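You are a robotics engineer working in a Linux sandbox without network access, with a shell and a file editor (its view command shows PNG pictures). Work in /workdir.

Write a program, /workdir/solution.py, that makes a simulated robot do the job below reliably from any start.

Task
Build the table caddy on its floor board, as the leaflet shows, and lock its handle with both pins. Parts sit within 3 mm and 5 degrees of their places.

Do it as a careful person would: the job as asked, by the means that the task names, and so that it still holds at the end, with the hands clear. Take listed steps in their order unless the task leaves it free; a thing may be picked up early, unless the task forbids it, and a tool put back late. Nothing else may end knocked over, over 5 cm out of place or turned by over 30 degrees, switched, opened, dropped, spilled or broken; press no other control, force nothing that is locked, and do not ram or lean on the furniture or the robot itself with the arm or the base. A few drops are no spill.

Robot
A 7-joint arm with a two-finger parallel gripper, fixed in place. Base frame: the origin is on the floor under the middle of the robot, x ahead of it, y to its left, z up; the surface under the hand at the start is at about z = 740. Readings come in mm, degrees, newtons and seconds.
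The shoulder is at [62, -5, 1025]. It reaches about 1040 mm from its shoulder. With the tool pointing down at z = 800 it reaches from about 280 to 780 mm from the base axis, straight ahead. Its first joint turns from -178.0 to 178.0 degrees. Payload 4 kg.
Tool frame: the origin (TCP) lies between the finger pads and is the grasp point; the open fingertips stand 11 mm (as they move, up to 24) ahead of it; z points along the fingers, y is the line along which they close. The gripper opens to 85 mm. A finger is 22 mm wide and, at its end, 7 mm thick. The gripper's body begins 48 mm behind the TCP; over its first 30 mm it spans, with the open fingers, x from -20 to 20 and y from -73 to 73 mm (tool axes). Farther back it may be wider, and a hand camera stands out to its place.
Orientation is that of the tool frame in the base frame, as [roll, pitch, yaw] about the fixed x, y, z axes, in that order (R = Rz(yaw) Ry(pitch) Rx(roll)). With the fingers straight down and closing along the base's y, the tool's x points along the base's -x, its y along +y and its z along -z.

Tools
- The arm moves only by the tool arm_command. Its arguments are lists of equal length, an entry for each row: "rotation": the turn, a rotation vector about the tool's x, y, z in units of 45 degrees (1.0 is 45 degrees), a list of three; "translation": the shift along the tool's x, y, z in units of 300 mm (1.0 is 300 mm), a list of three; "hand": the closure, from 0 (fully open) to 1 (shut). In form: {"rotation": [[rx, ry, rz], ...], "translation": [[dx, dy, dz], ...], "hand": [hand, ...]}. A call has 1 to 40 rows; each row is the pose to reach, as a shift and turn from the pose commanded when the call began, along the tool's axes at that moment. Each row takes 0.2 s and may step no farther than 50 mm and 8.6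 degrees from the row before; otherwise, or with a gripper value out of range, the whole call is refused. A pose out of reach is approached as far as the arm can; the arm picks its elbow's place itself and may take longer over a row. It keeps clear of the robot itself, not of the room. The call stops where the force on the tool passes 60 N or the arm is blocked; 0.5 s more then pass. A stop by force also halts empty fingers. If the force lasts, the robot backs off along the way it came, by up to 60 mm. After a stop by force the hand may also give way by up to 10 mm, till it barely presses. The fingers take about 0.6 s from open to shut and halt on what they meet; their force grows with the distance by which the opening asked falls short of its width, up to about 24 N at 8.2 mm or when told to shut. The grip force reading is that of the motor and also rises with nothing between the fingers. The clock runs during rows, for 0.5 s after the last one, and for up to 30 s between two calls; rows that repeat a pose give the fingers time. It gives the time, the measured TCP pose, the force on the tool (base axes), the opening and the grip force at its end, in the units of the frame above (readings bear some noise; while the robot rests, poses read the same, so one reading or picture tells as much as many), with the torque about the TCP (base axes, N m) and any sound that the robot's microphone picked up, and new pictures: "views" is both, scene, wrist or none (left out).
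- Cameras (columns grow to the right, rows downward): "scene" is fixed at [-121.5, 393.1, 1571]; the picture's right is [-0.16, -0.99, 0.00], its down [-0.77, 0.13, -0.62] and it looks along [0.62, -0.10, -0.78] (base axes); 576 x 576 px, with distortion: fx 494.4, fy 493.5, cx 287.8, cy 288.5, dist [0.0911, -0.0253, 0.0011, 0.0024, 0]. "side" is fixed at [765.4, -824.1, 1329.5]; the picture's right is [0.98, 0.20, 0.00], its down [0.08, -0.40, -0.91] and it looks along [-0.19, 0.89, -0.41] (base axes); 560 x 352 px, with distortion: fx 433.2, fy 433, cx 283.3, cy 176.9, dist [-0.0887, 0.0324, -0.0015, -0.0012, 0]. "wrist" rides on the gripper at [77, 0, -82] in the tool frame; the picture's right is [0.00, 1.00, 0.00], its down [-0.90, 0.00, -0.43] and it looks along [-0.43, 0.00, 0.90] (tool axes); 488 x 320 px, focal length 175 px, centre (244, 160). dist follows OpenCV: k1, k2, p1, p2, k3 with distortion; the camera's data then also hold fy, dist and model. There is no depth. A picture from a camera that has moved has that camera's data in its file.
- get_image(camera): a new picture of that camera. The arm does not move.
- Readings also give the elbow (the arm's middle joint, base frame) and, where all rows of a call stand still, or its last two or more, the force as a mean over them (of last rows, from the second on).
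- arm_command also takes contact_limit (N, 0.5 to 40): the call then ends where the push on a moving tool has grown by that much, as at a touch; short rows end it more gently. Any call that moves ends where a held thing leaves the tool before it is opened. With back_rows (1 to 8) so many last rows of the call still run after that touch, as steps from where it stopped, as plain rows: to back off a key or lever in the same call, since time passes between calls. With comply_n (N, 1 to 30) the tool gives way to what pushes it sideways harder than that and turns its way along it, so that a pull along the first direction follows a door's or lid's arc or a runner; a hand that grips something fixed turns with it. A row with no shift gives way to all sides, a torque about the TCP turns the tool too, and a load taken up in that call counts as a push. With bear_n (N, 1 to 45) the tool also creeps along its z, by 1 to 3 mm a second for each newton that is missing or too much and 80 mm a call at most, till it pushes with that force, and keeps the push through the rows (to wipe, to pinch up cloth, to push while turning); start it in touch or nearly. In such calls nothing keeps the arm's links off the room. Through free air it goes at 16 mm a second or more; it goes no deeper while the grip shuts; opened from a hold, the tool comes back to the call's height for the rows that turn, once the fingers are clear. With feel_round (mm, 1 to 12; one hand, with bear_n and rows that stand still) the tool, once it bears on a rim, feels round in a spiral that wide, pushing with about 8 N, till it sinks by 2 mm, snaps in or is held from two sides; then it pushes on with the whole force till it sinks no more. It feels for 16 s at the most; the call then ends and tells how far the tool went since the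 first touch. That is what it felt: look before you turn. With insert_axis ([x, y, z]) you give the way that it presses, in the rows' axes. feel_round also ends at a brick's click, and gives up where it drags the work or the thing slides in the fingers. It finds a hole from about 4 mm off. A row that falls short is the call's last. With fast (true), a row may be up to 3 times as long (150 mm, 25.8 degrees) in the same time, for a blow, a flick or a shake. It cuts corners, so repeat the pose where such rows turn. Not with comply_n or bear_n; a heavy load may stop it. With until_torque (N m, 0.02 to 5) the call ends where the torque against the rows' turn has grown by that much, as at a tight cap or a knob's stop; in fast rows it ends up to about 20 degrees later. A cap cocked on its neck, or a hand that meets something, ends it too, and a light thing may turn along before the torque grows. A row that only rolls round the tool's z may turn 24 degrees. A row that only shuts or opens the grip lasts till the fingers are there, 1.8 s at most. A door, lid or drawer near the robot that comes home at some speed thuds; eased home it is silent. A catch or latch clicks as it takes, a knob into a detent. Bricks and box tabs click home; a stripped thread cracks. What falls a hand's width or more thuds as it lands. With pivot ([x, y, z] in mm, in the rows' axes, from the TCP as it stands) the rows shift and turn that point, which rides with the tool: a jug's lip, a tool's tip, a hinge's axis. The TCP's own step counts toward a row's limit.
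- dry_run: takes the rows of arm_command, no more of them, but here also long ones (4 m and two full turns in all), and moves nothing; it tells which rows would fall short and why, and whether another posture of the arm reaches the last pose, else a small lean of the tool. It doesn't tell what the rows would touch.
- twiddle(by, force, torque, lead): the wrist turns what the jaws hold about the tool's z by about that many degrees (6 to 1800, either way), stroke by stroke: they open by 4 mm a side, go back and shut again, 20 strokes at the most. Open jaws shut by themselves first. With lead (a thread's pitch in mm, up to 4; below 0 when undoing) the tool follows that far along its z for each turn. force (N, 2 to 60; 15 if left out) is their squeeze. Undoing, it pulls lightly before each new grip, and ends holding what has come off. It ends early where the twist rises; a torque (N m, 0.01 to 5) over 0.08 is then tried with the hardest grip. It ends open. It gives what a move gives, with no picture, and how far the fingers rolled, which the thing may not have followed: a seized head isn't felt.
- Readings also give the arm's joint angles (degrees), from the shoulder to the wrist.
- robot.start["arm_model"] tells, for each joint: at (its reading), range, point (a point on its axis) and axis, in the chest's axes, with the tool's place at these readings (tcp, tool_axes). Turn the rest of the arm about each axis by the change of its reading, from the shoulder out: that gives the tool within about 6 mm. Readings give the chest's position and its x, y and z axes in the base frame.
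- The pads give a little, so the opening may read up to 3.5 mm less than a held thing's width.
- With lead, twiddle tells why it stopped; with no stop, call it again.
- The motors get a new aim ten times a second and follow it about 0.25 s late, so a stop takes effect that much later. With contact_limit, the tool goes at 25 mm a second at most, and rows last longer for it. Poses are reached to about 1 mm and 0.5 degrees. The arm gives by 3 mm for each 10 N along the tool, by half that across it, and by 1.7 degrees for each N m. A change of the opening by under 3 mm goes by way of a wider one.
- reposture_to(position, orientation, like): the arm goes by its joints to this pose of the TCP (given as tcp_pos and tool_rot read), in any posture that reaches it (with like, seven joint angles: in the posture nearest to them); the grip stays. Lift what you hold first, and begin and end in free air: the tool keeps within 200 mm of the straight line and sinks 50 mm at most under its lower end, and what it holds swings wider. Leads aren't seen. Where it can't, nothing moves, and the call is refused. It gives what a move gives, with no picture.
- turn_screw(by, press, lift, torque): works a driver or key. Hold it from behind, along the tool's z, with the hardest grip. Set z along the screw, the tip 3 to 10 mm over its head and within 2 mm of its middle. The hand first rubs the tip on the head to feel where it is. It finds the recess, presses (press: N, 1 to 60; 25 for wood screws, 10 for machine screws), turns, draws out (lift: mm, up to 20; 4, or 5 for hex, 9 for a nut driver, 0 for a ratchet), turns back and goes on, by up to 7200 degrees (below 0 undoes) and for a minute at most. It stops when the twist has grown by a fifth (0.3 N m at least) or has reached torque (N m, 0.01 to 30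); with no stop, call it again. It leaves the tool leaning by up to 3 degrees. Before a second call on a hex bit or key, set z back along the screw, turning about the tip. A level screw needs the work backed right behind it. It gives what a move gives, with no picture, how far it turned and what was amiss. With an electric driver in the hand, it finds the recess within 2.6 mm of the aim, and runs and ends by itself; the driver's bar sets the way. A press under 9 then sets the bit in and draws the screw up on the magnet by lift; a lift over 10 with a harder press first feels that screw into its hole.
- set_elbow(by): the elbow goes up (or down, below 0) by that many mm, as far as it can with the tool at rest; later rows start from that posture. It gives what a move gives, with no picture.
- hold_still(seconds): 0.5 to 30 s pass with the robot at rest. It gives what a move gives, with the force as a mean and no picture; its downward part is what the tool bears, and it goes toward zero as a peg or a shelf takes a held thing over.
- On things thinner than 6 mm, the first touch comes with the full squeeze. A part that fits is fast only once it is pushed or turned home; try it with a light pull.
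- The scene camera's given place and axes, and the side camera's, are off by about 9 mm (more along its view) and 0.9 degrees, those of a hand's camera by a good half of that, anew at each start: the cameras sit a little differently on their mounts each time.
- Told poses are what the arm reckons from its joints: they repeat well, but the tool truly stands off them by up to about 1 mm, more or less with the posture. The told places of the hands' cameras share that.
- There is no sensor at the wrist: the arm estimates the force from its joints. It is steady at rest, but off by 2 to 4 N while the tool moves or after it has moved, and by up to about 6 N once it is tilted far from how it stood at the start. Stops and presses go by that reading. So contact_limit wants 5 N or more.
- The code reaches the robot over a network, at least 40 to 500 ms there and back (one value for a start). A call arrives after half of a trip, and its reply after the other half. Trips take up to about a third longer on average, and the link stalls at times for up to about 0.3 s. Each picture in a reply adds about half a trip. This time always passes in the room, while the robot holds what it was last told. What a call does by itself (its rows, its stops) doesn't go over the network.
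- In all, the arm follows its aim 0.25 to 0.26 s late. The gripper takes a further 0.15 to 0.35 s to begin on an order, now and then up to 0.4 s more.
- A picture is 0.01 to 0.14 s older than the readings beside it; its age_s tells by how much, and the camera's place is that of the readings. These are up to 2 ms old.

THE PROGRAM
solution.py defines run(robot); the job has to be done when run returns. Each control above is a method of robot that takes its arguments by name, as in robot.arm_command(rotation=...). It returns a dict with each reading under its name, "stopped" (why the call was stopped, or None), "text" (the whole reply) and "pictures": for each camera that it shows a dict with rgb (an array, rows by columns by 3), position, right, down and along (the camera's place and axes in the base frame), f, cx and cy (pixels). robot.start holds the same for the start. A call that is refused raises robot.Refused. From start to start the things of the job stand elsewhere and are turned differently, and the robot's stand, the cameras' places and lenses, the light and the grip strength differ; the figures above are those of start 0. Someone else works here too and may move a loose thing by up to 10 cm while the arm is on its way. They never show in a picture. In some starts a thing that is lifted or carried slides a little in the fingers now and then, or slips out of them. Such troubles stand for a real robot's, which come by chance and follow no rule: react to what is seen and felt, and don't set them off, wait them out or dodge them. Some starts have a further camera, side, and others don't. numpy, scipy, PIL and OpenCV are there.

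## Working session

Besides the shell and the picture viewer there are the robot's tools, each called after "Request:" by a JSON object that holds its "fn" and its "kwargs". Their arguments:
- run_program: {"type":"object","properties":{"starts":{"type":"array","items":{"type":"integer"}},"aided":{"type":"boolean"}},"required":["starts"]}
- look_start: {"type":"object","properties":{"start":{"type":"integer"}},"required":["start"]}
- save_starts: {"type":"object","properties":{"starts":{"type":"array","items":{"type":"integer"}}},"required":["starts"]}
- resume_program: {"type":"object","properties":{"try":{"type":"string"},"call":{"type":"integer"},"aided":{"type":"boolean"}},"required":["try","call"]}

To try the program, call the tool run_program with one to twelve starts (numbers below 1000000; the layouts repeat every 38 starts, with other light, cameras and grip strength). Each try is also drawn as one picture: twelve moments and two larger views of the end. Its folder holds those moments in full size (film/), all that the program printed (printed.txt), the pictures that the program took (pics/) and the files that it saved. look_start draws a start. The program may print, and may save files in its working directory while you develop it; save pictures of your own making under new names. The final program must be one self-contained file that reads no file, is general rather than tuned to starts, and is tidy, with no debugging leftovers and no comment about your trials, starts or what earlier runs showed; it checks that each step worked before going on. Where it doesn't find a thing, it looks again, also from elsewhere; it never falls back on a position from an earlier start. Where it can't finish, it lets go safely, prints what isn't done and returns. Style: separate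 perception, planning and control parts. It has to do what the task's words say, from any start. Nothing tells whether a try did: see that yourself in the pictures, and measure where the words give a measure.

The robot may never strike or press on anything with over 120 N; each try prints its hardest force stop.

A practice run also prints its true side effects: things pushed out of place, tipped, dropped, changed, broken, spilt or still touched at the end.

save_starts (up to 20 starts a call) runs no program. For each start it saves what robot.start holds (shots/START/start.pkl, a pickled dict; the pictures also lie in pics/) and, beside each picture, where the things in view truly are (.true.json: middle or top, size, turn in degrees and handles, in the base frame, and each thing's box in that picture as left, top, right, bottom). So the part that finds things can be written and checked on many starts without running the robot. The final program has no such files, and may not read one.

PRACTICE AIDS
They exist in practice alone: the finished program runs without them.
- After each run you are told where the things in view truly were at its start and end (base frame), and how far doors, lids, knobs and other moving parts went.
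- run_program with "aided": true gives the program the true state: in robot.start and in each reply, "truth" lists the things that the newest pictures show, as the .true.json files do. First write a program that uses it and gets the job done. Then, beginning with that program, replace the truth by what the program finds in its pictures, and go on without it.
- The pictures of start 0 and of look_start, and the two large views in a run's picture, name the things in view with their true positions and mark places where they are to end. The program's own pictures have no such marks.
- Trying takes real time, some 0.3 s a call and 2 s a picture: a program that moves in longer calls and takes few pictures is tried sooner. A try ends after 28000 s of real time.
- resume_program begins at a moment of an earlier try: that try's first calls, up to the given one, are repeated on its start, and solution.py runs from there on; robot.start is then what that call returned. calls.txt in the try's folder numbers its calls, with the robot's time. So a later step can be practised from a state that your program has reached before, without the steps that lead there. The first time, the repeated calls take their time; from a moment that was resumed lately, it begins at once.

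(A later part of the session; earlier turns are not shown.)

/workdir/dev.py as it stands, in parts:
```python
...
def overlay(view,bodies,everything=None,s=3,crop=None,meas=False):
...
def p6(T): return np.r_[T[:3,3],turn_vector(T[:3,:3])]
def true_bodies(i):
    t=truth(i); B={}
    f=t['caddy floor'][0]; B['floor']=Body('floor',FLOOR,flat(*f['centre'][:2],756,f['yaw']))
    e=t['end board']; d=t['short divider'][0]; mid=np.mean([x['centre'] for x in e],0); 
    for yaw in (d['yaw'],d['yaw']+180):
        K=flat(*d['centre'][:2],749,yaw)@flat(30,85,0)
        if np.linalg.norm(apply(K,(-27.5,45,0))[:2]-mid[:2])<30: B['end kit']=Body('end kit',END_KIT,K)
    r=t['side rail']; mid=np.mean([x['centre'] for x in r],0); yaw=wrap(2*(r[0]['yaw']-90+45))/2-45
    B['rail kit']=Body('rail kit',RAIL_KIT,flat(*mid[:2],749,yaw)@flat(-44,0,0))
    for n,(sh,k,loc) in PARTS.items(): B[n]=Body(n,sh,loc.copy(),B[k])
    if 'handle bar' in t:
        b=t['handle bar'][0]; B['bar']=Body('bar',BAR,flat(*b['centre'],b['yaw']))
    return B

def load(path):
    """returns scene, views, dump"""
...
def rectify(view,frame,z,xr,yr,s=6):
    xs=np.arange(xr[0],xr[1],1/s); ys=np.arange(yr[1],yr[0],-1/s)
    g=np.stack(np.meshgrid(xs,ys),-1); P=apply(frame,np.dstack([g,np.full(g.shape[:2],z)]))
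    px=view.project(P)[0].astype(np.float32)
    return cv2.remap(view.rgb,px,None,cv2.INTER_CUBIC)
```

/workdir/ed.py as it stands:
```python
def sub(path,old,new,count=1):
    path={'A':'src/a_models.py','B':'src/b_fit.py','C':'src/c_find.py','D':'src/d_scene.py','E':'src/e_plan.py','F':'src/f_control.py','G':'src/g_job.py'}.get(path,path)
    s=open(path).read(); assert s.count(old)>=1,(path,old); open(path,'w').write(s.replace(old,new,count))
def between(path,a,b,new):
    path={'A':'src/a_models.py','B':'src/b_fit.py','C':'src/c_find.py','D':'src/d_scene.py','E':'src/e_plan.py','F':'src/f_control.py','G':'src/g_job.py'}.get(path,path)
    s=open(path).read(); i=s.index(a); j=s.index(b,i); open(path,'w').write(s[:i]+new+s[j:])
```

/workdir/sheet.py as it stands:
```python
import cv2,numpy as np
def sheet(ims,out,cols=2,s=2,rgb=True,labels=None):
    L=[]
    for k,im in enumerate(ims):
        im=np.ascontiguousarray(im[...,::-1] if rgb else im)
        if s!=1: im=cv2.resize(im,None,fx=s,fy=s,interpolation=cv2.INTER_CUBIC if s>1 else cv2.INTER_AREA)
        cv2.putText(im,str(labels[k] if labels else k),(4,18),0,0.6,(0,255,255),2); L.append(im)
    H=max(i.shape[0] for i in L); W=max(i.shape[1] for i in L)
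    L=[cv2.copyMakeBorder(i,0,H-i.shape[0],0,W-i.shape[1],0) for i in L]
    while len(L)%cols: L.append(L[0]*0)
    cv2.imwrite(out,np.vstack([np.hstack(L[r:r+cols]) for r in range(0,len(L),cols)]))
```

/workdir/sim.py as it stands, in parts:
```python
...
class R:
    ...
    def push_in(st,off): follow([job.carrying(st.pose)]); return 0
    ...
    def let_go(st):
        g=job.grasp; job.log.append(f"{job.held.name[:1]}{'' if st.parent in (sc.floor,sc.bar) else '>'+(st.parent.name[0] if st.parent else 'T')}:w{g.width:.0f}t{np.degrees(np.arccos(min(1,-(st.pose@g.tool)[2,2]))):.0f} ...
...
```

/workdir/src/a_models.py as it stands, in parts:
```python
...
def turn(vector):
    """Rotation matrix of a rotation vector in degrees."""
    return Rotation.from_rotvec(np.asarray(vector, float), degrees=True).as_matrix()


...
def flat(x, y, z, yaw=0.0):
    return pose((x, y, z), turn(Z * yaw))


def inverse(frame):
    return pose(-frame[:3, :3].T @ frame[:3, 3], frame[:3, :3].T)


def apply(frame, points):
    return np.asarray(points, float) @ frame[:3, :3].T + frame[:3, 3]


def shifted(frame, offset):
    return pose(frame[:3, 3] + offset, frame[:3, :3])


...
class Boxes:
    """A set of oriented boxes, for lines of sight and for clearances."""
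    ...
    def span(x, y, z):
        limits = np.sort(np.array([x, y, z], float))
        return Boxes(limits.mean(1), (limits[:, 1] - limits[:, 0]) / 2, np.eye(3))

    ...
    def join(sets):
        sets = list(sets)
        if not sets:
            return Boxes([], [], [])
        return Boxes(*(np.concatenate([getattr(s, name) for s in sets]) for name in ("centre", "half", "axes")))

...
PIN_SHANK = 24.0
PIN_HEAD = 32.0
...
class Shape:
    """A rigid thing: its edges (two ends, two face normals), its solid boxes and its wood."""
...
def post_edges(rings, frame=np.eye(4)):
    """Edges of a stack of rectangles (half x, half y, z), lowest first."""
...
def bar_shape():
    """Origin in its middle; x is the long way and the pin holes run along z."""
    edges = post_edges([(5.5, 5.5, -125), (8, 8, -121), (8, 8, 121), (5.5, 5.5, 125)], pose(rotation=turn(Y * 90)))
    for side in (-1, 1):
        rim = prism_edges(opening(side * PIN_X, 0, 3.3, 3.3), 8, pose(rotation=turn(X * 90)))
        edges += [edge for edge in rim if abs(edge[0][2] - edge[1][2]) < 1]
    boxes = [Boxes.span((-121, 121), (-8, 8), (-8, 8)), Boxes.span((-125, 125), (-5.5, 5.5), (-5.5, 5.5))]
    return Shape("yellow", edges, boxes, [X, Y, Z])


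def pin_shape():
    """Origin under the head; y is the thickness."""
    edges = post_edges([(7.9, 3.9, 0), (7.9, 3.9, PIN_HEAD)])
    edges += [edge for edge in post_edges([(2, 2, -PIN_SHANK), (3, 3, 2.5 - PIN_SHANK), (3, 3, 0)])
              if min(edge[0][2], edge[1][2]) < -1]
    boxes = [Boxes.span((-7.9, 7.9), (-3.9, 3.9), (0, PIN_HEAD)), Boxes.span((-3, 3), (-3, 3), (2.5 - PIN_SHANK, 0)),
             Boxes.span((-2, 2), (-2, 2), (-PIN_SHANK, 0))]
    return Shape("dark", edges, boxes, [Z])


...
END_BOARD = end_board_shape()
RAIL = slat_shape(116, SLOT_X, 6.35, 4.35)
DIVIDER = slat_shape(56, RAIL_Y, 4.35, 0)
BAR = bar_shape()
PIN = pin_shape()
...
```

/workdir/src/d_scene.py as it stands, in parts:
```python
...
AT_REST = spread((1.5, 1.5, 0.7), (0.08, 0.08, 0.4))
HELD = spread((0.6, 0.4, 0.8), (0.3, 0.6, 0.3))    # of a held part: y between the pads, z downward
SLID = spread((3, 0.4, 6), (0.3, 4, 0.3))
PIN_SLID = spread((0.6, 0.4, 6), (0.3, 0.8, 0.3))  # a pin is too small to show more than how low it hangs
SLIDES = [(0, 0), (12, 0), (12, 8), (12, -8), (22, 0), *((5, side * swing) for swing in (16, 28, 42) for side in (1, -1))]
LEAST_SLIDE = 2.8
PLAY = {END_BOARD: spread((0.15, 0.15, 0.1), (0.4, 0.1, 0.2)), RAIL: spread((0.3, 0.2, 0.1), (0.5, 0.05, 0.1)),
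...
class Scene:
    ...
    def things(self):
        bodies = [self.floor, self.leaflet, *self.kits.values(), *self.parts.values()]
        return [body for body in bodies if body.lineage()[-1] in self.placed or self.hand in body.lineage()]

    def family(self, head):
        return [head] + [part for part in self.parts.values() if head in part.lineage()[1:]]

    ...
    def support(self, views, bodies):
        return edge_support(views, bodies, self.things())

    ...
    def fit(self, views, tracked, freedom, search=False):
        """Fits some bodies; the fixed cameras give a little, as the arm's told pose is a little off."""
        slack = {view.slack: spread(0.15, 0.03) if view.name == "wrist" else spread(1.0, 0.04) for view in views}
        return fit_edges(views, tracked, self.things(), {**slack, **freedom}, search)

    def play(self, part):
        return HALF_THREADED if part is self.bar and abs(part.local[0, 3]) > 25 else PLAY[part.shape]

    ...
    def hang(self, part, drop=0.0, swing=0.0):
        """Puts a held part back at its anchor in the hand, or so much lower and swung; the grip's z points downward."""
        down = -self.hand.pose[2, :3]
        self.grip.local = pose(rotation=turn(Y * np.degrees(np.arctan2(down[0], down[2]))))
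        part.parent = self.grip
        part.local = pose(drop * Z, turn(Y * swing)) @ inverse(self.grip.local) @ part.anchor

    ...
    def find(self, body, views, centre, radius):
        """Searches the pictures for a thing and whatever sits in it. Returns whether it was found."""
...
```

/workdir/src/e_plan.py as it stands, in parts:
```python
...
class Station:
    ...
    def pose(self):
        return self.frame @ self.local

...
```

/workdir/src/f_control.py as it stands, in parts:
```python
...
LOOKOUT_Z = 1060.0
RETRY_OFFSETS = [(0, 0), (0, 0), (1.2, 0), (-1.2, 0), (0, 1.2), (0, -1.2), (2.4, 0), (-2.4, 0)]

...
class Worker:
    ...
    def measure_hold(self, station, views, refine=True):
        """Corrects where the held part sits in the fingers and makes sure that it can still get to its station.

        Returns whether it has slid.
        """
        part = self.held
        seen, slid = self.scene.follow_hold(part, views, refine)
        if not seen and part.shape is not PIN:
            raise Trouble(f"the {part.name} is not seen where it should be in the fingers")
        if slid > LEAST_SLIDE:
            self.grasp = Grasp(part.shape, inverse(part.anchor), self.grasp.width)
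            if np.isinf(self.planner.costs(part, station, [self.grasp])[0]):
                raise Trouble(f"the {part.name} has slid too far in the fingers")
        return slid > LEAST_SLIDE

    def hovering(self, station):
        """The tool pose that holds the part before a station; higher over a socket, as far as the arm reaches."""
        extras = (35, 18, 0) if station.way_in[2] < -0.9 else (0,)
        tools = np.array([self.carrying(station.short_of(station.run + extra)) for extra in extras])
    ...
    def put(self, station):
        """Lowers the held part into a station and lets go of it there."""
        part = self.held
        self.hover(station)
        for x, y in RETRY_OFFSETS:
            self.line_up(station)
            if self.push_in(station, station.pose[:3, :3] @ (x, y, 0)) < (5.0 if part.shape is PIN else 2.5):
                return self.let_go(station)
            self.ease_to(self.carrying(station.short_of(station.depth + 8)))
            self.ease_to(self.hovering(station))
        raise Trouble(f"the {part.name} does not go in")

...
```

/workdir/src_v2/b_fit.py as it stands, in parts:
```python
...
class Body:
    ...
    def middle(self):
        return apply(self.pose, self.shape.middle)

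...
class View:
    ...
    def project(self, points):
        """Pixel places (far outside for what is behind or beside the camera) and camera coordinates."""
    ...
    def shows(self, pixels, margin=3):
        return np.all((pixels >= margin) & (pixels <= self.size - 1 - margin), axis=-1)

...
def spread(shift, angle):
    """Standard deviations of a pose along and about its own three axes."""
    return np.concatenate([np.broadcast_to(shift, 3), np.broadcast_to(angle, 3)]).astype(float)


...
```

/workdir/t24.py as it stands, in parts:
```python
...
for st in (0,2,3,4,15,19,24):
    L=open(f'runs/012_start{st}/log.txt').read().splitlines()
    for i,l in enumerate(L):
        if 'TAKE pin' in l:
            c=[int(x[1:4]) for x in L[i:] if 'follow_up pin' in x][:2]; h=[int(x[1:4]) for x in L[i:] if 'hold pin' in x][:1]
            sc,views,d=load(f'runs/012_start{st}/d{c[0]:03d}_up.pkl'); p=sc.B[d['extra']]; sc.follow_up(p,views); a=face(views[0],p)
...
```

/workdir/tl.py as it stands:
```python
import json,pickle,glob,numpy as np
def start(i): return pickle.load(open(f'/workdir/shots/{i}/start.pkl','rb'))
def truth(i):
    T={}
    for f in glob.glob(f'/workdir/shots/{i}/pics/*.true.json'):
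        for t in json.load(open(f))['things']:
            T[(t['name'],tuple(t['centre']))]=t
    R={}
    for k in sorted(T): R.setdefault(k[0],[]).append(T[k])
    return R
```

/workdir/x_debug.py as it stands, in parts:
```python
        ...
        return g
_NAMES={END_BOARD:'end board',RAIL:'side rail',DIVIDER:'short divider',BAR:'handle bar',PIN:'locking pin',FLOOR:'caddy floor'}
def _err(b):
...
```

View /workdir/v/a.jpg

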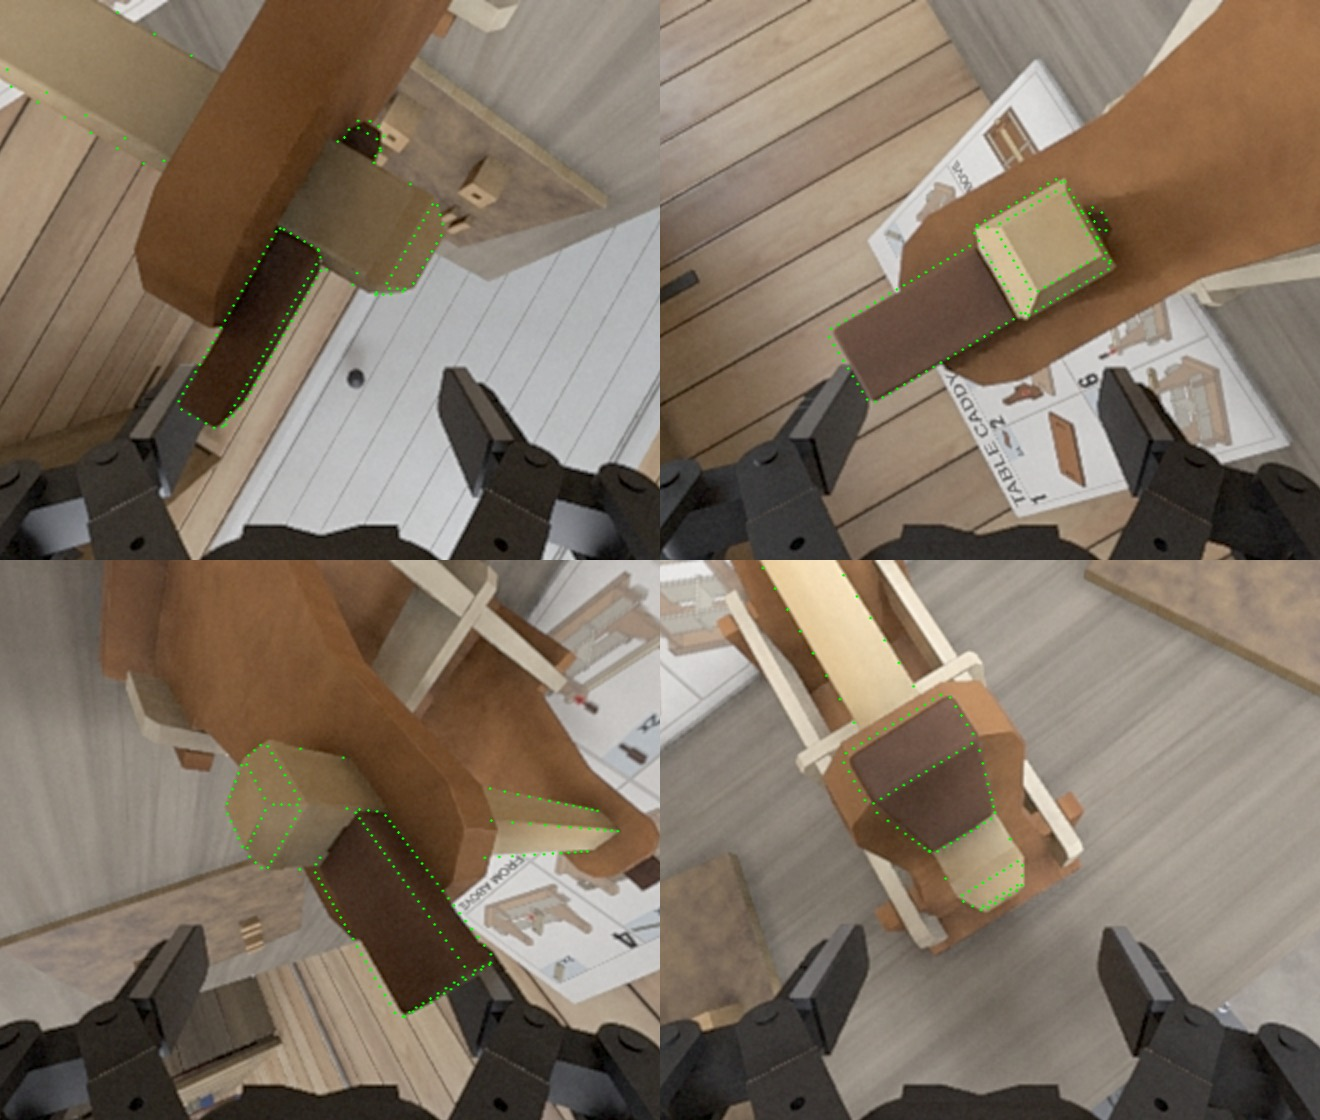

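```bash
cd /workdir && cat > t26.py <<'E'
from dev import *
fs=sorted(glob.glob('runs/015_start4/d*close.pkl'))
sc,_,d=load(fs[0]); views=[]
for f in fs:
    v=load(f)[1][0]; v.mount=sc.mounts['wrist']; v.image=(255*(v.image/255)**1.6).astype(np.float32)*1.5; views.append(v)
fam=sc.family(sc.floor)
for _ in range(2): sc.fit(views,fam,{sc.floor:AT_REST,**{m:sc.play(m) for m in fam[1:]},**{v.slack:spread(0.5,0.1) for v in views}})
p=min((sc.B['pin 1'],sc.B['pin 2']),key=lambda p:np.linalg.norm(p.middle()-v.pose[:3,3])); print(p6(p.local),p6(sc.bar.local))
s=11
def grid(im,xr,yr):
    im=(255*(im/255.)**0.6).astype(np.uint8).copy()
    for x in range(xr[0],xr[1]):
        for y in range(yr[0],yr[1]):
            if x%2==0 and y%2==0: cv2.circle(im,(int((x-xr[0])*s),int((yr[1]-y)*s)),2 if x%10==0 and y%10==0 else 1,(0,255,255) if x%10==0 or y%10==0 else (0,200,0),-1)
    return im
B=sc.bar.pose
if p.local[0,3]<0: B=B@flat(0,0,0,180)
e=apply(inverse(B),views[0].pose[:3,3]); print(e); sg=np.sign(e[1])
a=grid(rectify(views[0],B@pose(rotation=turn(X*90)),-sg*8,(96,130),(-22,46),s),(96,130),(-22,46))
a2=grid(rectify(views[0],B@pose(rotation=turn(X*90)),-sg*3,(96,116),(-22,46),s),(96,116),(-22,46))
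F=B@pose(rotation=np.column_stack([Y,Z,X]))
b=grid(rectify(views[1],F,110,(-14,14),(-22,46),s),(-14,14),(-22,46))
c=grid(rectify(views[1],F,125,(-14,14),(-22,46),s),(-14,14),(-22,46))
t=grid(rectify(views[3],B@flat(0,0,0,-90),8,(-14,14),(70,138),s),(-14,14),(70,138))
cv2.imwrite('v/a.jpg',np.hstack([a,a2,b,c,t])[...,::-1],[1,92])
E
python t26.py
```

```text
[105.7   -0.12   7.91   0.15   0.23  88.79] [ -2.47   0.11 144.52  -0.    -0.12  -0.08]
[114.94  62.12  16.59]
```

View /workdir/v/a.jpg

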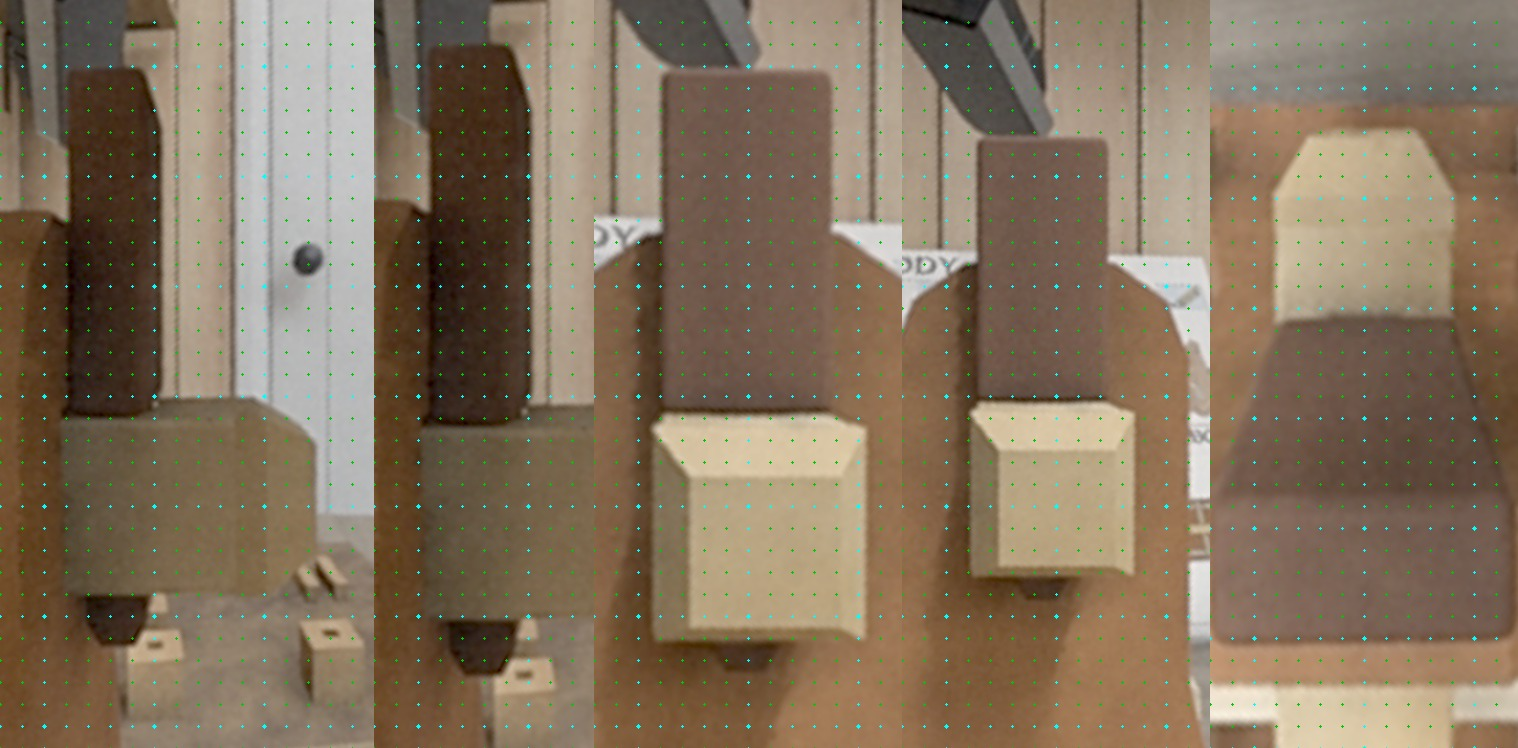

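```bash
cd /workdir && cat ed.py && cat > t27.py <<'E'
from dev import *
import re
D=[]
for st in (0,2,3,4,15,19,24):
    L=open(f'runs/012_start{st}/log.txt').read().splitlines()
    for i,l in enumerate(L):
        if 'TAKE pin' in l:
            h=[int(x[1:4]) for x in L[i:] if 'hold pin' in x][:1]
            if h and h[0]<900: D.append((st,h[0]))
def model(e,ez):
    edges = post_edges([(8-e, 4-e, ez), (8-e, 4-e, PIN_HEAD-ez)])
    edges += [edge for edge in post_edges([(1.4, 1.4, 0.3-PIN_SHANK), (3-e*0.7, 3-e*0.7, 4 - PIN_SHANK), (3-e*0.7, 3-e*0.7, 0)]) if min(edge[0][2], edge[1][2]) < -1]
    PIN.edges=np.array(edges,float).reshape(-1,4,3)
    PIN.boxes=Boxes.join([Boxes.span((e-8,8-e),(e-4,4-e),(ez,32-ez)),Boxes.span((e*.7-3,3-e*.7),(e*.7-3,3-e*.7),(-20,ez)),Boxes.span((-1.4,1.4),(-1.4,1.4),(-23.7,0))])
for e,ez in ((0.1,0),(0.4,0.4),(0.6,0.6),(0.8,0.8)):
    model(e,ez); R=[]
    for st,h in D:
        sc,views,d=load(f'runs/012_start{st}/d{h:03d}_hold.pkl'); p=sc.B[d['extra']]; sc.hang(p); g0=sc.grip.local.copy(); tip0=apply(p.pose,(0,0,-24))
        sc.fit(views,[p],{sc.grip:PIN_SLID},search=True); a=p6(inverse(g0)@sc.grip.local); s1=sc.support(views[:1],[p])[0]
        sc.hang(p); sc.fit(views,[p],{sc.grip:spread((0.6,0.4,0.25),(0.3,0.6,0.3))}); t=(sc.hand.pose@g0)[:3,:3].T@(apply(p.pose,(0,0,-24))-tip0)
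        R.append([a[0],a[2],s1,*t,sc.support(views[:1],[p])[0]])
    R=np.array(R); print(e); print(R.T); print(R.mean(0),R.std(0))
print(D)
E
python t27.py
```

```text
def sub(path,old,new,count=1):
    path={'A':'src/a_models.py','B':'src/b_fit.py','C':'src/c_find.py','D':'src/d_scene.py','E':'src/e_plan.py','F':'src/f_control.py','G':'src/g_job.py'}.get(path,path)
    s=open(path).read(); assert s.count(old)>=1,(path,old); open(path,'w').write(s.replace(old,new,count))
def between(path,a,b,new):
    path={'A':'src/a_models.py','B':'src/b_fit.py','C':'src/c_find.py','D':'src/d_scene.py','E':'src/e_plan.py','F':'src/f_control.py','G':'src/g_job.py'}.get(path,path)
    s=open(path).read(); i=s.index(a); j=s.index(b,i); open(path,'w').write(s[:i]+new+s[j:])
0.1
[[-0.32 -0.19 -0.09 -0.21 -0.65 -0.02 -0.67 -0.43 -0.29 -0.44  0.47 -0.42  0.1 ]
 [-2.49  1.64  0.54  3.02  2.11  0.69 -2.4   1.75 -0.06  0.46  2.03  0.23  0.67]
 [ 0.69  0.77  0.95  0.84  0.8   0.72  0.77  0.59  1.    0.39  0.79  0.88  0.94]
 [-0.98  0.8   0.48  0.22 -0.85 -0.28 -0.33  0.14  0.16 -0.33  0.5  -0.57 -0.86]
 [ 0.43  0.1   0.53 -0.65  0.08  0.2   0.34  0.17 -0.48 -0.3  -0.47  0.3   0.43]
 [-0.08  0.32  0.15  0.06 -0.07  0.02 -0.07  0.15  0.02  0.06  0.06 -0.12 -0.15]
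 [ 0.89  0.77  0.85  0.78  0.7   0.74  0.67  0.64  1.    0.41  0.8   0.75  0.94]]
[-0.24  0.63  0.78 -0.14  0.05  0.03  0.76] [0.3  1.56 0.16 0.55 0.38 0.12 0.14]
0.4
[[-0.29 -0.07  0.23 -0.27 -0.51 -0.15 -0.65 -0.08 -0.52 -0.7  -0.02  0.01 -0.46]
 [-2.5   1.16 -0.69  2.43  1.29  1.03 -2.22  1.01 -0.37  1.2   2.63 -0.77  1.01]
 [ 0.74  1.    1.    0.96  1.    0.88  0.67  0.83  0.94  1.    0.94  0.91  0.99]
 [-0.13  0.19  0.63  1.04 -0.08  0.41 -0.95  0.15 -0.91 -0.33  0.52 -0.73 -0.12]
 [ 0.48  0.23  0.47 -0.58 -0.05  0.36  0.35  0.21 -0.21 -0.25 -0.48  0.37  0.45]
 [-0.03  0.12  0.04  0.18  0.07  0.17 -0.17  0.13 -0.09  0.12 -0.01 -0.19  0.04]
 [ 0.89  1.    1.    0.82  0.84  0.72  0.94  0.83  1.    1.    0.94  0.91  0.94]]
[-0.27  0.4   0.91 -0.02  0.1   0.03  0.91] [0.27 1.54 0.1  0.58 0.36 0.12 0.08]
0.6
[[-0.47  0.05  0.26  0.03 -0.4  -0.15 -0.71  0.16 -0.32 -0.51  0.32 -0.07 -0.05]
 [-1.23  0.9  -1.27  1.74  0.62  1.06 -1.77  0.35 -1.22  0.7   1.02 -1.38 -0.52]
 [ 1.    0.95  1.    0.96  1.    1.    0.94  0.85  0.94  0.83  0.93  1.    1.  ]
 [ 0.4   0.54  0.96  1.11  0.31  0.75 -0.11  0.13 -0.59 -0.4   0.76 -0.95  0.44]
 [ 0.42  0.27  0.35 -0.51 -0.16  0.27  0.27  0.05  0.02  0.   -0.49  0.29  0.58]
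 [ 0.01  0.13  0.05  0.28  0.14  0.26 -0.02  0.06 -0.12  0.11  0.09 -0.23  0.07]
 [ 1.    1.    1.    0.96  1.    1.    0.94  0.88  0.94  0.83  0.94  1.    0.94]]
[-0.14 -0.08  0.95  0.26  0.1   0.06  0.95] [0.31 1.14 0.06 0.6  0.32 0.13 0.05]
0.8
[[-0.56 -0.08  0.04  0.28  0.02  0.14 -0.64  0.33 -0.55 -0.01  0.08  0.17  0.03]
 [-1.61  1.32 -1.51  1.04  0.08  0.57 -1.79 -0.17 -1.28 -0.27  0.98 -1.95 -1.12]
 [ 1.    0.7   0.8   0.96  1.    1.    0.88  0.66  0.94  0.95  0.93  0.92  1.  ]
 [ 0.51  1.04  0.47  1.45  0.66  1.14  0.08  0.46 -0.33 -0.01  1.05 -0.15  0.87]
 [ 0.29  0.28  0.07 -0.35 -0.26  0.19  0.09 -0.1   0.11  0.19 -0.33  0.3   0.73]
 [ 0.01  0.14  0.05  0.32  0.07  0.24 -0.01 -0.08 -0.05 -0.09  0.17 -0.04  0.08]
 [ 0.94  0.95  0.55  0.96  1.    1.    0.94  0.72  0.5   0.82  0.93  0.67  0.94]]
[-0.06 -0.44  0.9   0.56  0.09  0.06  0.84] [0.31 1.13 0.11 0.53 0.29 0.12 0.17]
[(0, 344), (0, 388), (2, 368), (2, 428), (3, 337), (3, 384), (4, 279), (4, 311), (15, 330), (15, 363), (19, 294), (19, 330), (24, 380)]
```

```bash
cd /workdir && cp -r src src_v3 && python - <<'E'
from ed import *
sub('A','post_edges([(5.5, 5.5, -125), (8, 8, -121), (8, 8, 121), (5.5, 5.5, 125)], pose','post_edges([(5.3, 5.3, -124.9), (8, 8, -120), (8, 8, 120), (5.3, 5.3, 124.9)], pose')
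sub('A','Boxes.span((-121, 121), (-8, 8), (-8, 8)), Boxes.span((-125, 125), (-5.5, 5.5), (-5.5, 5.5))','Boxes.span((-120, 120), (-8, 8), (-8, 8)), Boxes.span((-124.9, 124.9), (-5.3, 5.3), (-5.3, 5.3))')
between('A','    """Origin under the head; y is the thickness."""','    return Shape("dark"','''    """Origin under the head; y is the thickness. Its edges are rounded, so it looks a little smaller than it is."""
    tip, taper = 0.3 - PIN_SHANK, 4 - PIN_SHANK
    edges = post_edges([(7.5, 3.5, 0.5), (7.5, 3.5, PIN_HEAD - 0.5)])
    edges += [edge for edge in post_edges([(1.4, 1.4, tip), (2.65, 2.65, taper), (2.65, 2.65, 0)])
              if min(edge[0][2], edge[1][2]) < -1]
    boxes = [Boxes.span((-7.5, 7.5), (-3.5, 3.5), (0.5, PIN_HEAD - 0.5)),
             Boxes.span((-2.65, 2.65), (-2.65, 2.65), (taper, 0.5)), Boxes.span((-1.4, 1.4), (-1.4, 1.4), (tip, 0))]
''')
sub('D','''HELD = spread((0.6, 0.4, 0.8), (0.3, 0.6, 0.3))    # of a held part: y between the pads, z downward
''','''HELD = spread((0.6, 0.4, 0.8), (0.3, 0.6, 0.3))    # of a held part: y between the pads, z downward
PIN_HELD = spread((0.6, 0.4, 0.25), (0.3, 0.6, 0.3))
''')
sub('D','''        if slid > LEAST_SLIDE:
            part.anchor = best[1] @ part.anchor
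        if slid > LEAST_SLIDE or refine:
            self.hang(part)
            self.fit(views, [part], {self.grip: HELD})
        else:
            self.grip.local, part.local = before
        return seen, slid
''','''        if slid > LEAST_SLIDE:
            part.anchor = best[1] @ part.anchor
        if slid > LEAST_SLIDE or refine:
            self.hang(part)
            self.fit(views, [part], {self.grip: PIN_HELD if part.shape is PIN else HELD})
        else:
            self.grip.local, part.local = before
        return seen, slid
''')
sub('D','LEAST_SLIDE = 2.8','LEAST_SLIDE = 3.2')
sub('F','RETRY_OFFSETS = [(0, 0), (0, 0), (1.2, 0), (-1.2, 0), (0, 1.2), (0, -1.2), (2.4, 0), (-2.4, 0)]',
'''RETRY_OFFSETS = [(0, 0), (0, 0), (0, 1.4), (0, -1.4), (1.3, 0), (-1.3, 0), (1.2, 1.4), (-1.2, -1.4), (1.2, -1.4),
                 (-1.2, 1.4), (0, 2.8), (0, -2.8), (2.6, 0), (-2.6, 0)]''')
sub('F','''            if self.push_in(station, station.pose[:3, :3] @ (x, y, 0)) < (5.0 if part.shape is PIN else 2.5):
                return self.let_go(station)
''','''            short = self.push_in(station, station.pose[:3, :3] @ (x, y, 0))
            if short < (5.0 if part.shape is PIN else 2.5):
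                return self.let_go(station)
            if part.shape is PIN and abs(short - station.depth) < 8:    # it stands on the rim: that tells how low it hangs
                felt = shifted(part.pose, (short - station.depth + 0.4) * station.way_in)
                part.anchor = shifted(part.anchor, (inverse(self.arm.pose) @ felt - part.anchor)[:3, 3])
                self.scene.hang(part)
''')
E
grep -n "TROUBLE\|SEEK\|EXAMINE\|find " runs/012_start2/log.txt | cut -c1-170; grep -n -B3 -A1 "TROUBLE" runs/012_start2/log.txt | cut -c1-170 | head -30
```

```text
1:[ 16    21] find end kit True [224.59 554.44 749.44  -0.14  -0.01 -49.81] 0.92 
2:[ 16    21] find leaflet True [586.31 482.31 741.03   0.02  -0.   -44.5 ] 0.86 
3:[ 16    21] find rail kit True [584.45 154.41 748.89  -0.01  -0.01 -48.24] 0.84 
4:[ 16    21] find handle bar True [516.57 154.07 756.51  -0.62  -0.32  59.56] 0.98 err [ 0.6 -1.9 -0.5] tilt 0
97:[218   422] TROUBLE the handle bar is not where it was
98:[218   422] SEEK handle bar [516.71 155.1  778.57]
99:[228   434] find handle bar True [516.78 155.12 756.46   0.33   0.31  59.82] 1.00 err [ 0.8 -0.9 -0.5] tilt 0
100:[228   434] EXAMINE handle bar
102:[241   457] find handle bar True [516.29 155.04 757.16   0.08   0.16  59.7 ] 0.98 err [ 0.3 -1.   0.2] tilt 0
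107:[255   485] TROUBLE the handle bar is not where it was
108:[255   485] SEEK handle bar [516.31 155.39 778.61]
109:[265   496] find handle bar True [516.64 154.43 756.5   -0.08   0.03  60.19] 1.00 err [ 0.6 -1.6 -0.5] tilt 0
110:[265   496] EXAMINE handle bar
111:[277   517] find handle bar True [ 516.15  154.51  757.34    0.06   -0.23 -119.9 ] 0.95 err [ 0.2 -1.5  0.3] tilt 0
94-[211   409]     arm_command 8 [544.7 204.  781.9] F [-0.6  2.2  0.9] w 36.7   
95-[212   411]     arm_command 4 [545.  203.3 774.2] F [0.4 2.2 1.4] w 36.7   
96-[216   418]     arm_command 6 [544.7 203.4 796. ] F [1.2 1.9 1.7] w 0.0 stopped in row 6: the held thing left the too  
97:[218   422] TROUBLE the handle bar is not where it was
98-[218   422] SEEK handle bar [516.71 155.1  778.57]
--
104-[246   466] follow_up handle bar True moved [ 0.33  0.27 -0.65 -0.14  0.04  0.03]  wr1.00/109 sc1.00/61 err [ 0.2 -0.5 -0.5] tilt 0
105-[248   471]     arm_command 8 [488.1 107.4 781.8] F [ 2.1 -1.   1.3] w 36.7   
106-[249   473]     arm_command 4 [487.5 107.2 774.2] F [ 2.3 -0.2  1.7] w 36.7   
107:[255   485] TROUBLE the handle bar is not where it was
108-[255   485] SEEK handle bar [516.31 155.39 778.61]
```

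```bash
cd /workdir && sed -n 88,122p runs/012_start2/log.txt | cut -c1-170; sed -n 212,219p runs/012_start2/calls.txt; sed -n 249,256p runs/012_start2/calls.txt
```

```text
[197   380]     arm_command 5 [435.2 399.5 820. ] F [-0.5 -0.2  1.1] w 7.9 stopped in row 5: the force on the tool chang  
[197   380]   pushed: short -0.1 off [-0.05  0.34 -0.07  0.24  0.05 -0.38] [ 38.7  46.3 -14.3  82.1  13.   53.   62.4]
[202   386] follow_up divider True moved [-0.04  0.5   0.03  0.11 -0.03 -0.17]  wr0.99/114 sc0.95/29 err [ 0.7 -0.8  0.6] tilt 0
[202   386] TAKE handle bar w16 tip[56.  0. -7.] tilt1
[206   402]     set_elbow 0 [544.8 203.7 817.4] F [1.4 2.1 1.2] w 36.7  [  33.4   43.4   16.9   88.7  -13.8   49.5 -131.9] 
[209   404] follow_up handle bar True moved [ 0.13  0.81  0.23  0.07  0.15 -0.01]  wr1.00/111 sc1.00/58 err [ 0.5 -1.1 -0.3] tilt 0
[211   409]     arm_command 8 [544.7 204.  781.9] F [-0.6  2.2  0.9] w 36.7   
[212   411]     arm_command 4 [545.  203.3 774.2] F [0.4 2.2 1.4] w 36.7   
[216   418]     arm_command 6 [544.7 203.4 796. ] F [1.2 1.9 1.7] w 0.0 stopped in row 6: the held thing left the too  
[218   422] TROUBLE the handle bar is not where it was
[218   422] SEEK handle bar [516.71 155.1  778.57]
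[228   434] find handle bar True [516.78 155.12 756.46   0.33   0.31  59.82] 1.00 err [ 0.8 -0.9 -0.5] tilt 0
[228   434] EXAMINE handle bar
[238   456]     set_elbow 0 [516.8 155.1 906.4] F [1.4 0.8 0.3] w 20.0  [  7.8  32.3 -16.9  91.2  10.7  57.8  70.8] 
[241   457] find handle bar True [516.29 155.04 757.16   0.08   0.16  59.7 ] 0.98 err [ 0.3 -1.   0.2] tilt 0
[241   457] TAKE handle bar w16 tip[-56.   0.  -7.] tilt0
[246   466] follow_up handle bar True moved [ 0.33  0.27 -0.65 -0.14  0.04  0.03]  wr1.00/109 sc1.00/61 err [ 0.2 -0.5 -0.5] tilt 0
[248   471]     arm_command 8 [488.1 107.4 781.8] F [ 2.1 -1.   1.3] w 36.7   
[249   473]     arm_command 4 [487.5 107.2 774.2] F [ 2.3 -0.2  1.7] w 36.7   
[255   485] TROUBLE the handle bar is not where it was
[255   485] SEEK handle bar [516.31 155.39 778.61]
[265   496] find handle bar True [516.64 154.43 756.5   -0.08   0.03  60.19] 1.00 err [ 0.6 -1.6 -0.5] tilt 0
[265   496] EXAMINE handle bar
[277   517] find handle bar True [ 516.15  154.51  757.34    0.06   -0.23 -119.9 ] 0.95 err [ 0.2 -1.5  0.3] tilt 0
[277   517] TAKE handle bar w16 tip[56.  0. -7.] tilt0
[282   528] follow_up handle bar True moved [-0.35  0.01 -0.88  0.18 -0.03  0.07]  wr1.00/109 sc1.00/58 err [ 0.3 -1.2 -0.5] tilt 0
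[284   533]     arm_command 8 [488.5 106.1 781.9] F [0.3 1.6 0.7] w 36.7   
[285   534]     arm_command 4 [488.6 106.3 774.1] F [1.1 1.3 1.8] w 36.7   
[287   539]   taken w 16.1 [ 11.4  37.5  -3.8 106.5   4.6  35.9  41.9]
[288   544] ENTER [ 92.   0. 145.   0.   0.   0.] w16 tip[56.  0. -7.] tilt0
[291   546] hold handle bar True 1.2 slid [ 0.24  0.42  0.23 -0.08 -0.29 -0.07] wr0.97/64 sc0.98/84 err [-0.3 -0.5 -0.7] tilt 1
[291   546] follow_up floor board True moved [ 0.33 -0.83 -0.09  0.03 -0.01  0.02]  wr0.00/0 sc0.99/76 err [-0.2  0.6  0.5] tilt 0
[295   550] hold handle bar True 1.3 slid [ 0.18  0.37  0.33 -0.06 -0.28 -0.06] wr0.98/65 sc0.95/82 err [ 0.4 -0.5 -0.9] tilt 0
[295   550] follow_up floor board True moved [ 0.11 -0.17 -0.08  0.02 -0.02 -0.01]  wr0.00/0 sc0.99/76 err [-0.3  0.7  0.4] tilt 0
[300   560]     arm_command 6 [200.1 269.  919.2] F [-1.1  0.7 -1. ] w 16.1   
212 410.7 s arm_command
213 412.2 s arm_command
214 413.8 s arm_command
215 415.6 s arm_command
216 418.1 s arm_command
217 420.0 s arm_command
218 422.3 s arm_command
219 426.0 s arm_command
249 473.2 s arm_command
250 474.7 s arm_command
251 476.3 s arm_command
252 478.1 s arm_command
253 480.3 s arm_command
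254 482.3 s arm_command
255 484.6 s arm_command
256 487.4 s arm_command
```

```bash
cd /workdir && grep -n -B6 -A14 "\[155 " runs/012_start1/log.txt | cut -c1-170 | tail -32; ls runs/012_start1/*find*| head -20; cat > t28.py <<'E'
from dev import *
f=sys.argv[1]; sc,views,d=load(f); name,(centre,radius)=d['extra'][0],d['extra'][1][:2]; b=sc.B[name]
t=time.time(); r=sc.find(b,views,centre,radius); print(r,p6(b.pose),time.time()-t)
tr=[t for t in d['truth'] if t['name']=={END_BOARD:'end board',RAIL:'side rail',DIVIDER:'short divider',BAR:'handle bar',PIN:'locking pin'}[b.shape]]; print(tr)
c=np.array(eval(sys.argv[2]),float) if len(sys.argv)>2 else b.middle()
ims=[]
for v in views[-8:]:
    u=v.project(c)[0]
    if not v.shows(u): continue
    dist=np.linalg.norm(v.pose[:3,3]-c); half=int(max(22,(60 if b.shape is PIN else 140)*v.focal[0]/dist)); s=max(1,int(round(230/half)))
    im=overlay(v,[b],sc.things(),s) if r else cv2.resize(v.rgb,None,fx=s,fy=s,interpolation=cv2.INTER_CUBIC)
    im=cv2.copyMakeBorder(im,half*s,half*s,half*s,half*s,0); u=(u*s).astype(int)
    ims.append(cv2.resize(im[u[1]:u[1]+2*half*s,u[0]:u[0]+2*half*s],(460,460)))
ims=ims[:6]; ims+=[ims[0]*0]*(-len(ims)%3)
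cv2.imwrite('v/a.jpg',np.vstack([np.hstack(ims[i:i+3]) for i in range(0,len(ims),3)])[...,::-1],[1,90])
E
```

```text
59-[145   253] follow_up side rail 1 True moved [-0.25 -0.11 -0.13 -0.38  0.04 -0.07]  wr1.00/152 sc0.99/67 err [-1.5 -0.5 -0.2] tilt 0
60-[147   257]     arm_command 8 [624.4 277.3 790.2] F [ 0.9 -2.   0.8] w 28.1   
61-[148   259]     arm_command 4 [624.9 278.  783.6] F [ 1.4 -1.1  1.1] w 28.1   
62-[152   266]   taken w 8.0 [ 34.3  55.9  18.8  60.1 -16.5  66.7  29.8]
63-[152   266] PUT floor board [  0. -42.  42.   0.   0.   0.] w8 tip[-20.   0.  -8.] tilt0
64-[153   268]     arm_command 15 [582.1 330.4 906.9] F [0.4 0.8 1.5] w 0.0 stopped in row 10: the held thing left the to  
65:[155   272] TROUBLE the side rail 1 is not where it was
66:[155   272] SEEK side rail 1 [597.89 342.67 890.93]
67-[165   282] find side rail 1 True [ 620.53  308.05  760.77   51.9  -120.28  -81.61] 1.00 err [-1.5 -0.9  0.8] tilt 116
68-[165   282] EXAMINE side rail 1
69-[177   301] find side rail 1 True [ 620.98  307.95  760.39   52.55 -122.21  -79.66] 0.97 err [-1.  -1.   0.4] tilt 116
70-[177   301] TROUBLE no way to bring the side rail 1 to its place
71-[182   312] follow_up floor board True moved [-0.34  0.35 -0.46  0.04 -0.02 -0.12]  sc0.95/66 wr0.84/49 si1.00/36 err [-1.8 -0.4 -0.6] tilt 0
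72-[182   312] follow_up end kit True moved [-0.37 -0.07 -0.18  0.04  0.03 -0.  ]  sc0.94/232 wr0.96/62 si0.96/175 
73-[182   312] follow_up side rail 1 True moved [ 0.53  0.54 -0.36  0.86  0.07 -0.06]  sc1.00/81 wr1.00/37 si1.00/49 err [-1.3 -1.5  1. ] tilt 116
74-[182   312] follow_up handle bar True moved [-0.54 -0.09  0.35  0.5   0.07  0.02]  sc0.88/72 wr0.75/69 si0.89/44 err [-2.  -1.2  0.1] tilt 3
75-[182   312] SEEK side rail 1 [620.69 307.5  761.03]
76-[189   323]     set_elbow 0 [ 568.2  278.6 1060. ] F [2.  0.2 1.4] w 12.2  [  38.3   40.    24.5   47.8  -15.4   94.9 -141.6] 
77-[193   324] follow_up side rail 1 True moved [-0.03  0.65  0.56  0.34 -0.05 -0.01]  wr0.99/77 sc1.00/81 wr1.00/73 err [-1.9 -0.9  1.4] tilt 116
78-[193   324] EXAMINE side rail 1
79-[205   340] find side rail 1 True [ 620.99  307.97  760.33   52.7  -122.4   -79.46] 0.98 err [-1.  -1.   0.3] tilt 116
80-[205   340] SEEK handle bar [410.95 308.84 754.07]
runs/012_start1/d165_find.pkl
runs/012_start1/d177_find.pkl
runs/012_start1/d205_find.pkl
runs/012_start1/d227_find.pkl
runs/012_start1/d254_find.pkl
runs/012_start1/d276_find.pkl
runs/012_start1/d303_find.pkl
runs/012_start1/d325_find.pkl
runs/012_start1/d353_find.pkl
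runs/012_start1/d376_find.pkl
```

```bash
cd /workdir && python t28.py runs/012_start1/d177_find.pkl
```

```text
True [ 620.98  307.95  760.39   52.55 -122.21  -79.66] 3.2793967723846436
[{'name': 'side rail', 'centre': [622.0, 309.0, 760.0], 'size': [232.0, 8.0, 36.0], 'yaw': 46.0, 'tilt': 116, 'foot_top_z': [749.0, 772.0]}, {'name': 'side rail', 'centre': [478.0, 538.0, 798.0], 'size': [232.0, 8.0, 36.0], 'yaw': 16.0, 'tilt': 0, 'foot_top_z': [780.0, 816.0]}]
```

View /workdir/v/a.jpg

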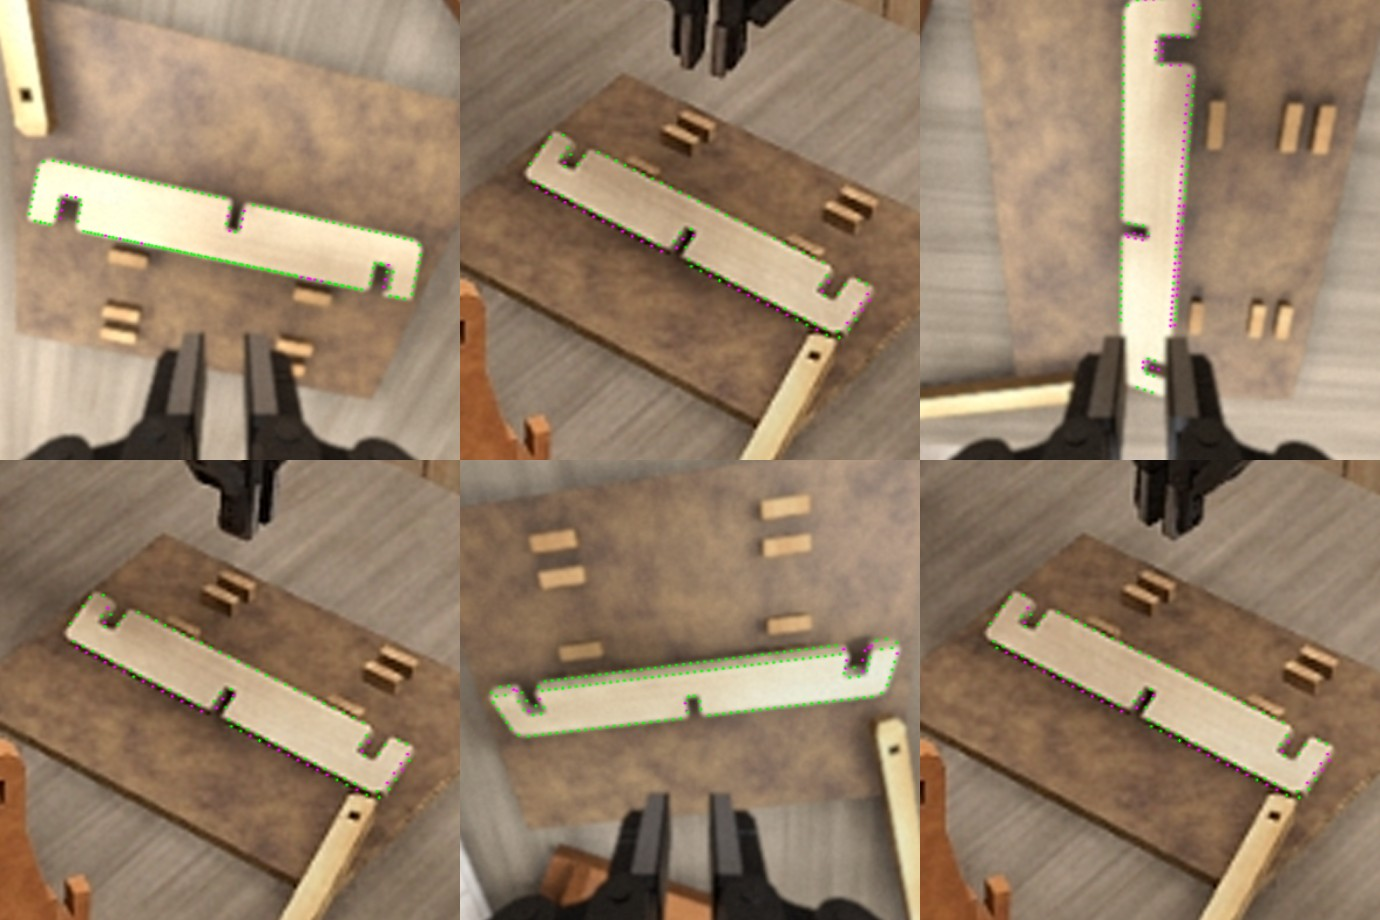

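```bash
cd /workdir && grep -n -B7 "TROUBLE.*not where" runs/012_start24/log.txt | cut -c1-150 | head -30; python t28.py runs/012_start24/d997_find.pkl "(320,366,751)"
```

```text
68-[159   261] TAKE side rail 2 w8 tip[-20.   0.  -8.] tilt0
69-[164   269] follow_up side rail 2 True moved [ 0.03  0.22 -0.23 -0.12 -0.07 -0.  ]  wr0.99/149 sc0.99/79 err [ 1.1  0.1 -0.9] tilt 0
70-[166   274]     arm_command 8 [681.  136.2 790.5] F [-0.5  1.1  0.1] w 28.2   
71-[167   275]     arm_command 4 [681.4 134.9 781.6] F [-0.7 -0.5  0.1] w 28.2   
72-[171   282]   taken w 8.0 [ 17.2  56.2  12.1  58.2 -11.1  66.8  26. ]
73-[171   282] PUT floor board [ 0. 42. 42.  0.  0.  0.] w8 tip[-20.   0.  -8.] tilt0
74-[172   286]     arm_command 31 [ 532.4  305.3 1042.7] F [-1.7  1.6 -1.8] w 0.0 stopped in row 19: the held thing left the to  ['heard: thud']
75:[174   290] TROUBLE the side rail 2 is not where it was
--
466-[974  1413]     set_elbow 0 [260.2 547.9 843.9] F [ 0.5  0.3 -1.5] w 36.5  [  79.3   47.8   18.4   73.4  -15.6   60.7 -105.8] 
467-[977  1414] follow_up pin 2 True moved [ 0.21  0.4   0.84  0.17  0.2  -0.12] barx 1.6 wr0.78/25 sc0.86/14 err [ 1.1  0.  -1.1] tilt 0
468-[979  1418]     arm_command 8 [260.1 547.8 811.7] F [-0.5 -0.9 -0.5] w 36.5   
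469-[980  1420]     arm_command 4 [260.  547.9 803.3] F [-0.3  0.6  0.4] w 36.5   
470-[984  1427]   taken w 16.0 [  79.1   47.4   18.3   72.9  -15.8   61.7 -106.1]
471-[984  1427] PUT handle bar [-106.    0.    8.    0.    0.   90.] w16 tip[ 0. 11.  5.] tilt0
472-[985  1433]     arm_command 25 [ 332.7  369.  1016.6] F [-0.9  1.4 -1.8] w 0.0 stopped in row 25: the held thing left the to  ['heard: thud']
473:[987  1437] TROUBLE the pin 2 is not where it was
True [298.91 424.66 756.76  46.76  21.84  51.34] 0.9877350330352783
[{'name': 'locking pin', 'centre': [507.0, 532.0, 913.0], 'size': [8.0, 16.0, 56.0], 'yaw': -138.0, 'tilt': 0, 'foot_top_z': [885.0, 941.0]}, {'name': 'locking pin', 'centre': [320.0, 366.0, 751.0], 'size': [8.0, 16.0, 56.0], 'yaw': 42.0, 'tilt': 70, 'foot_top_z': [738.0, 765.0]}]
```

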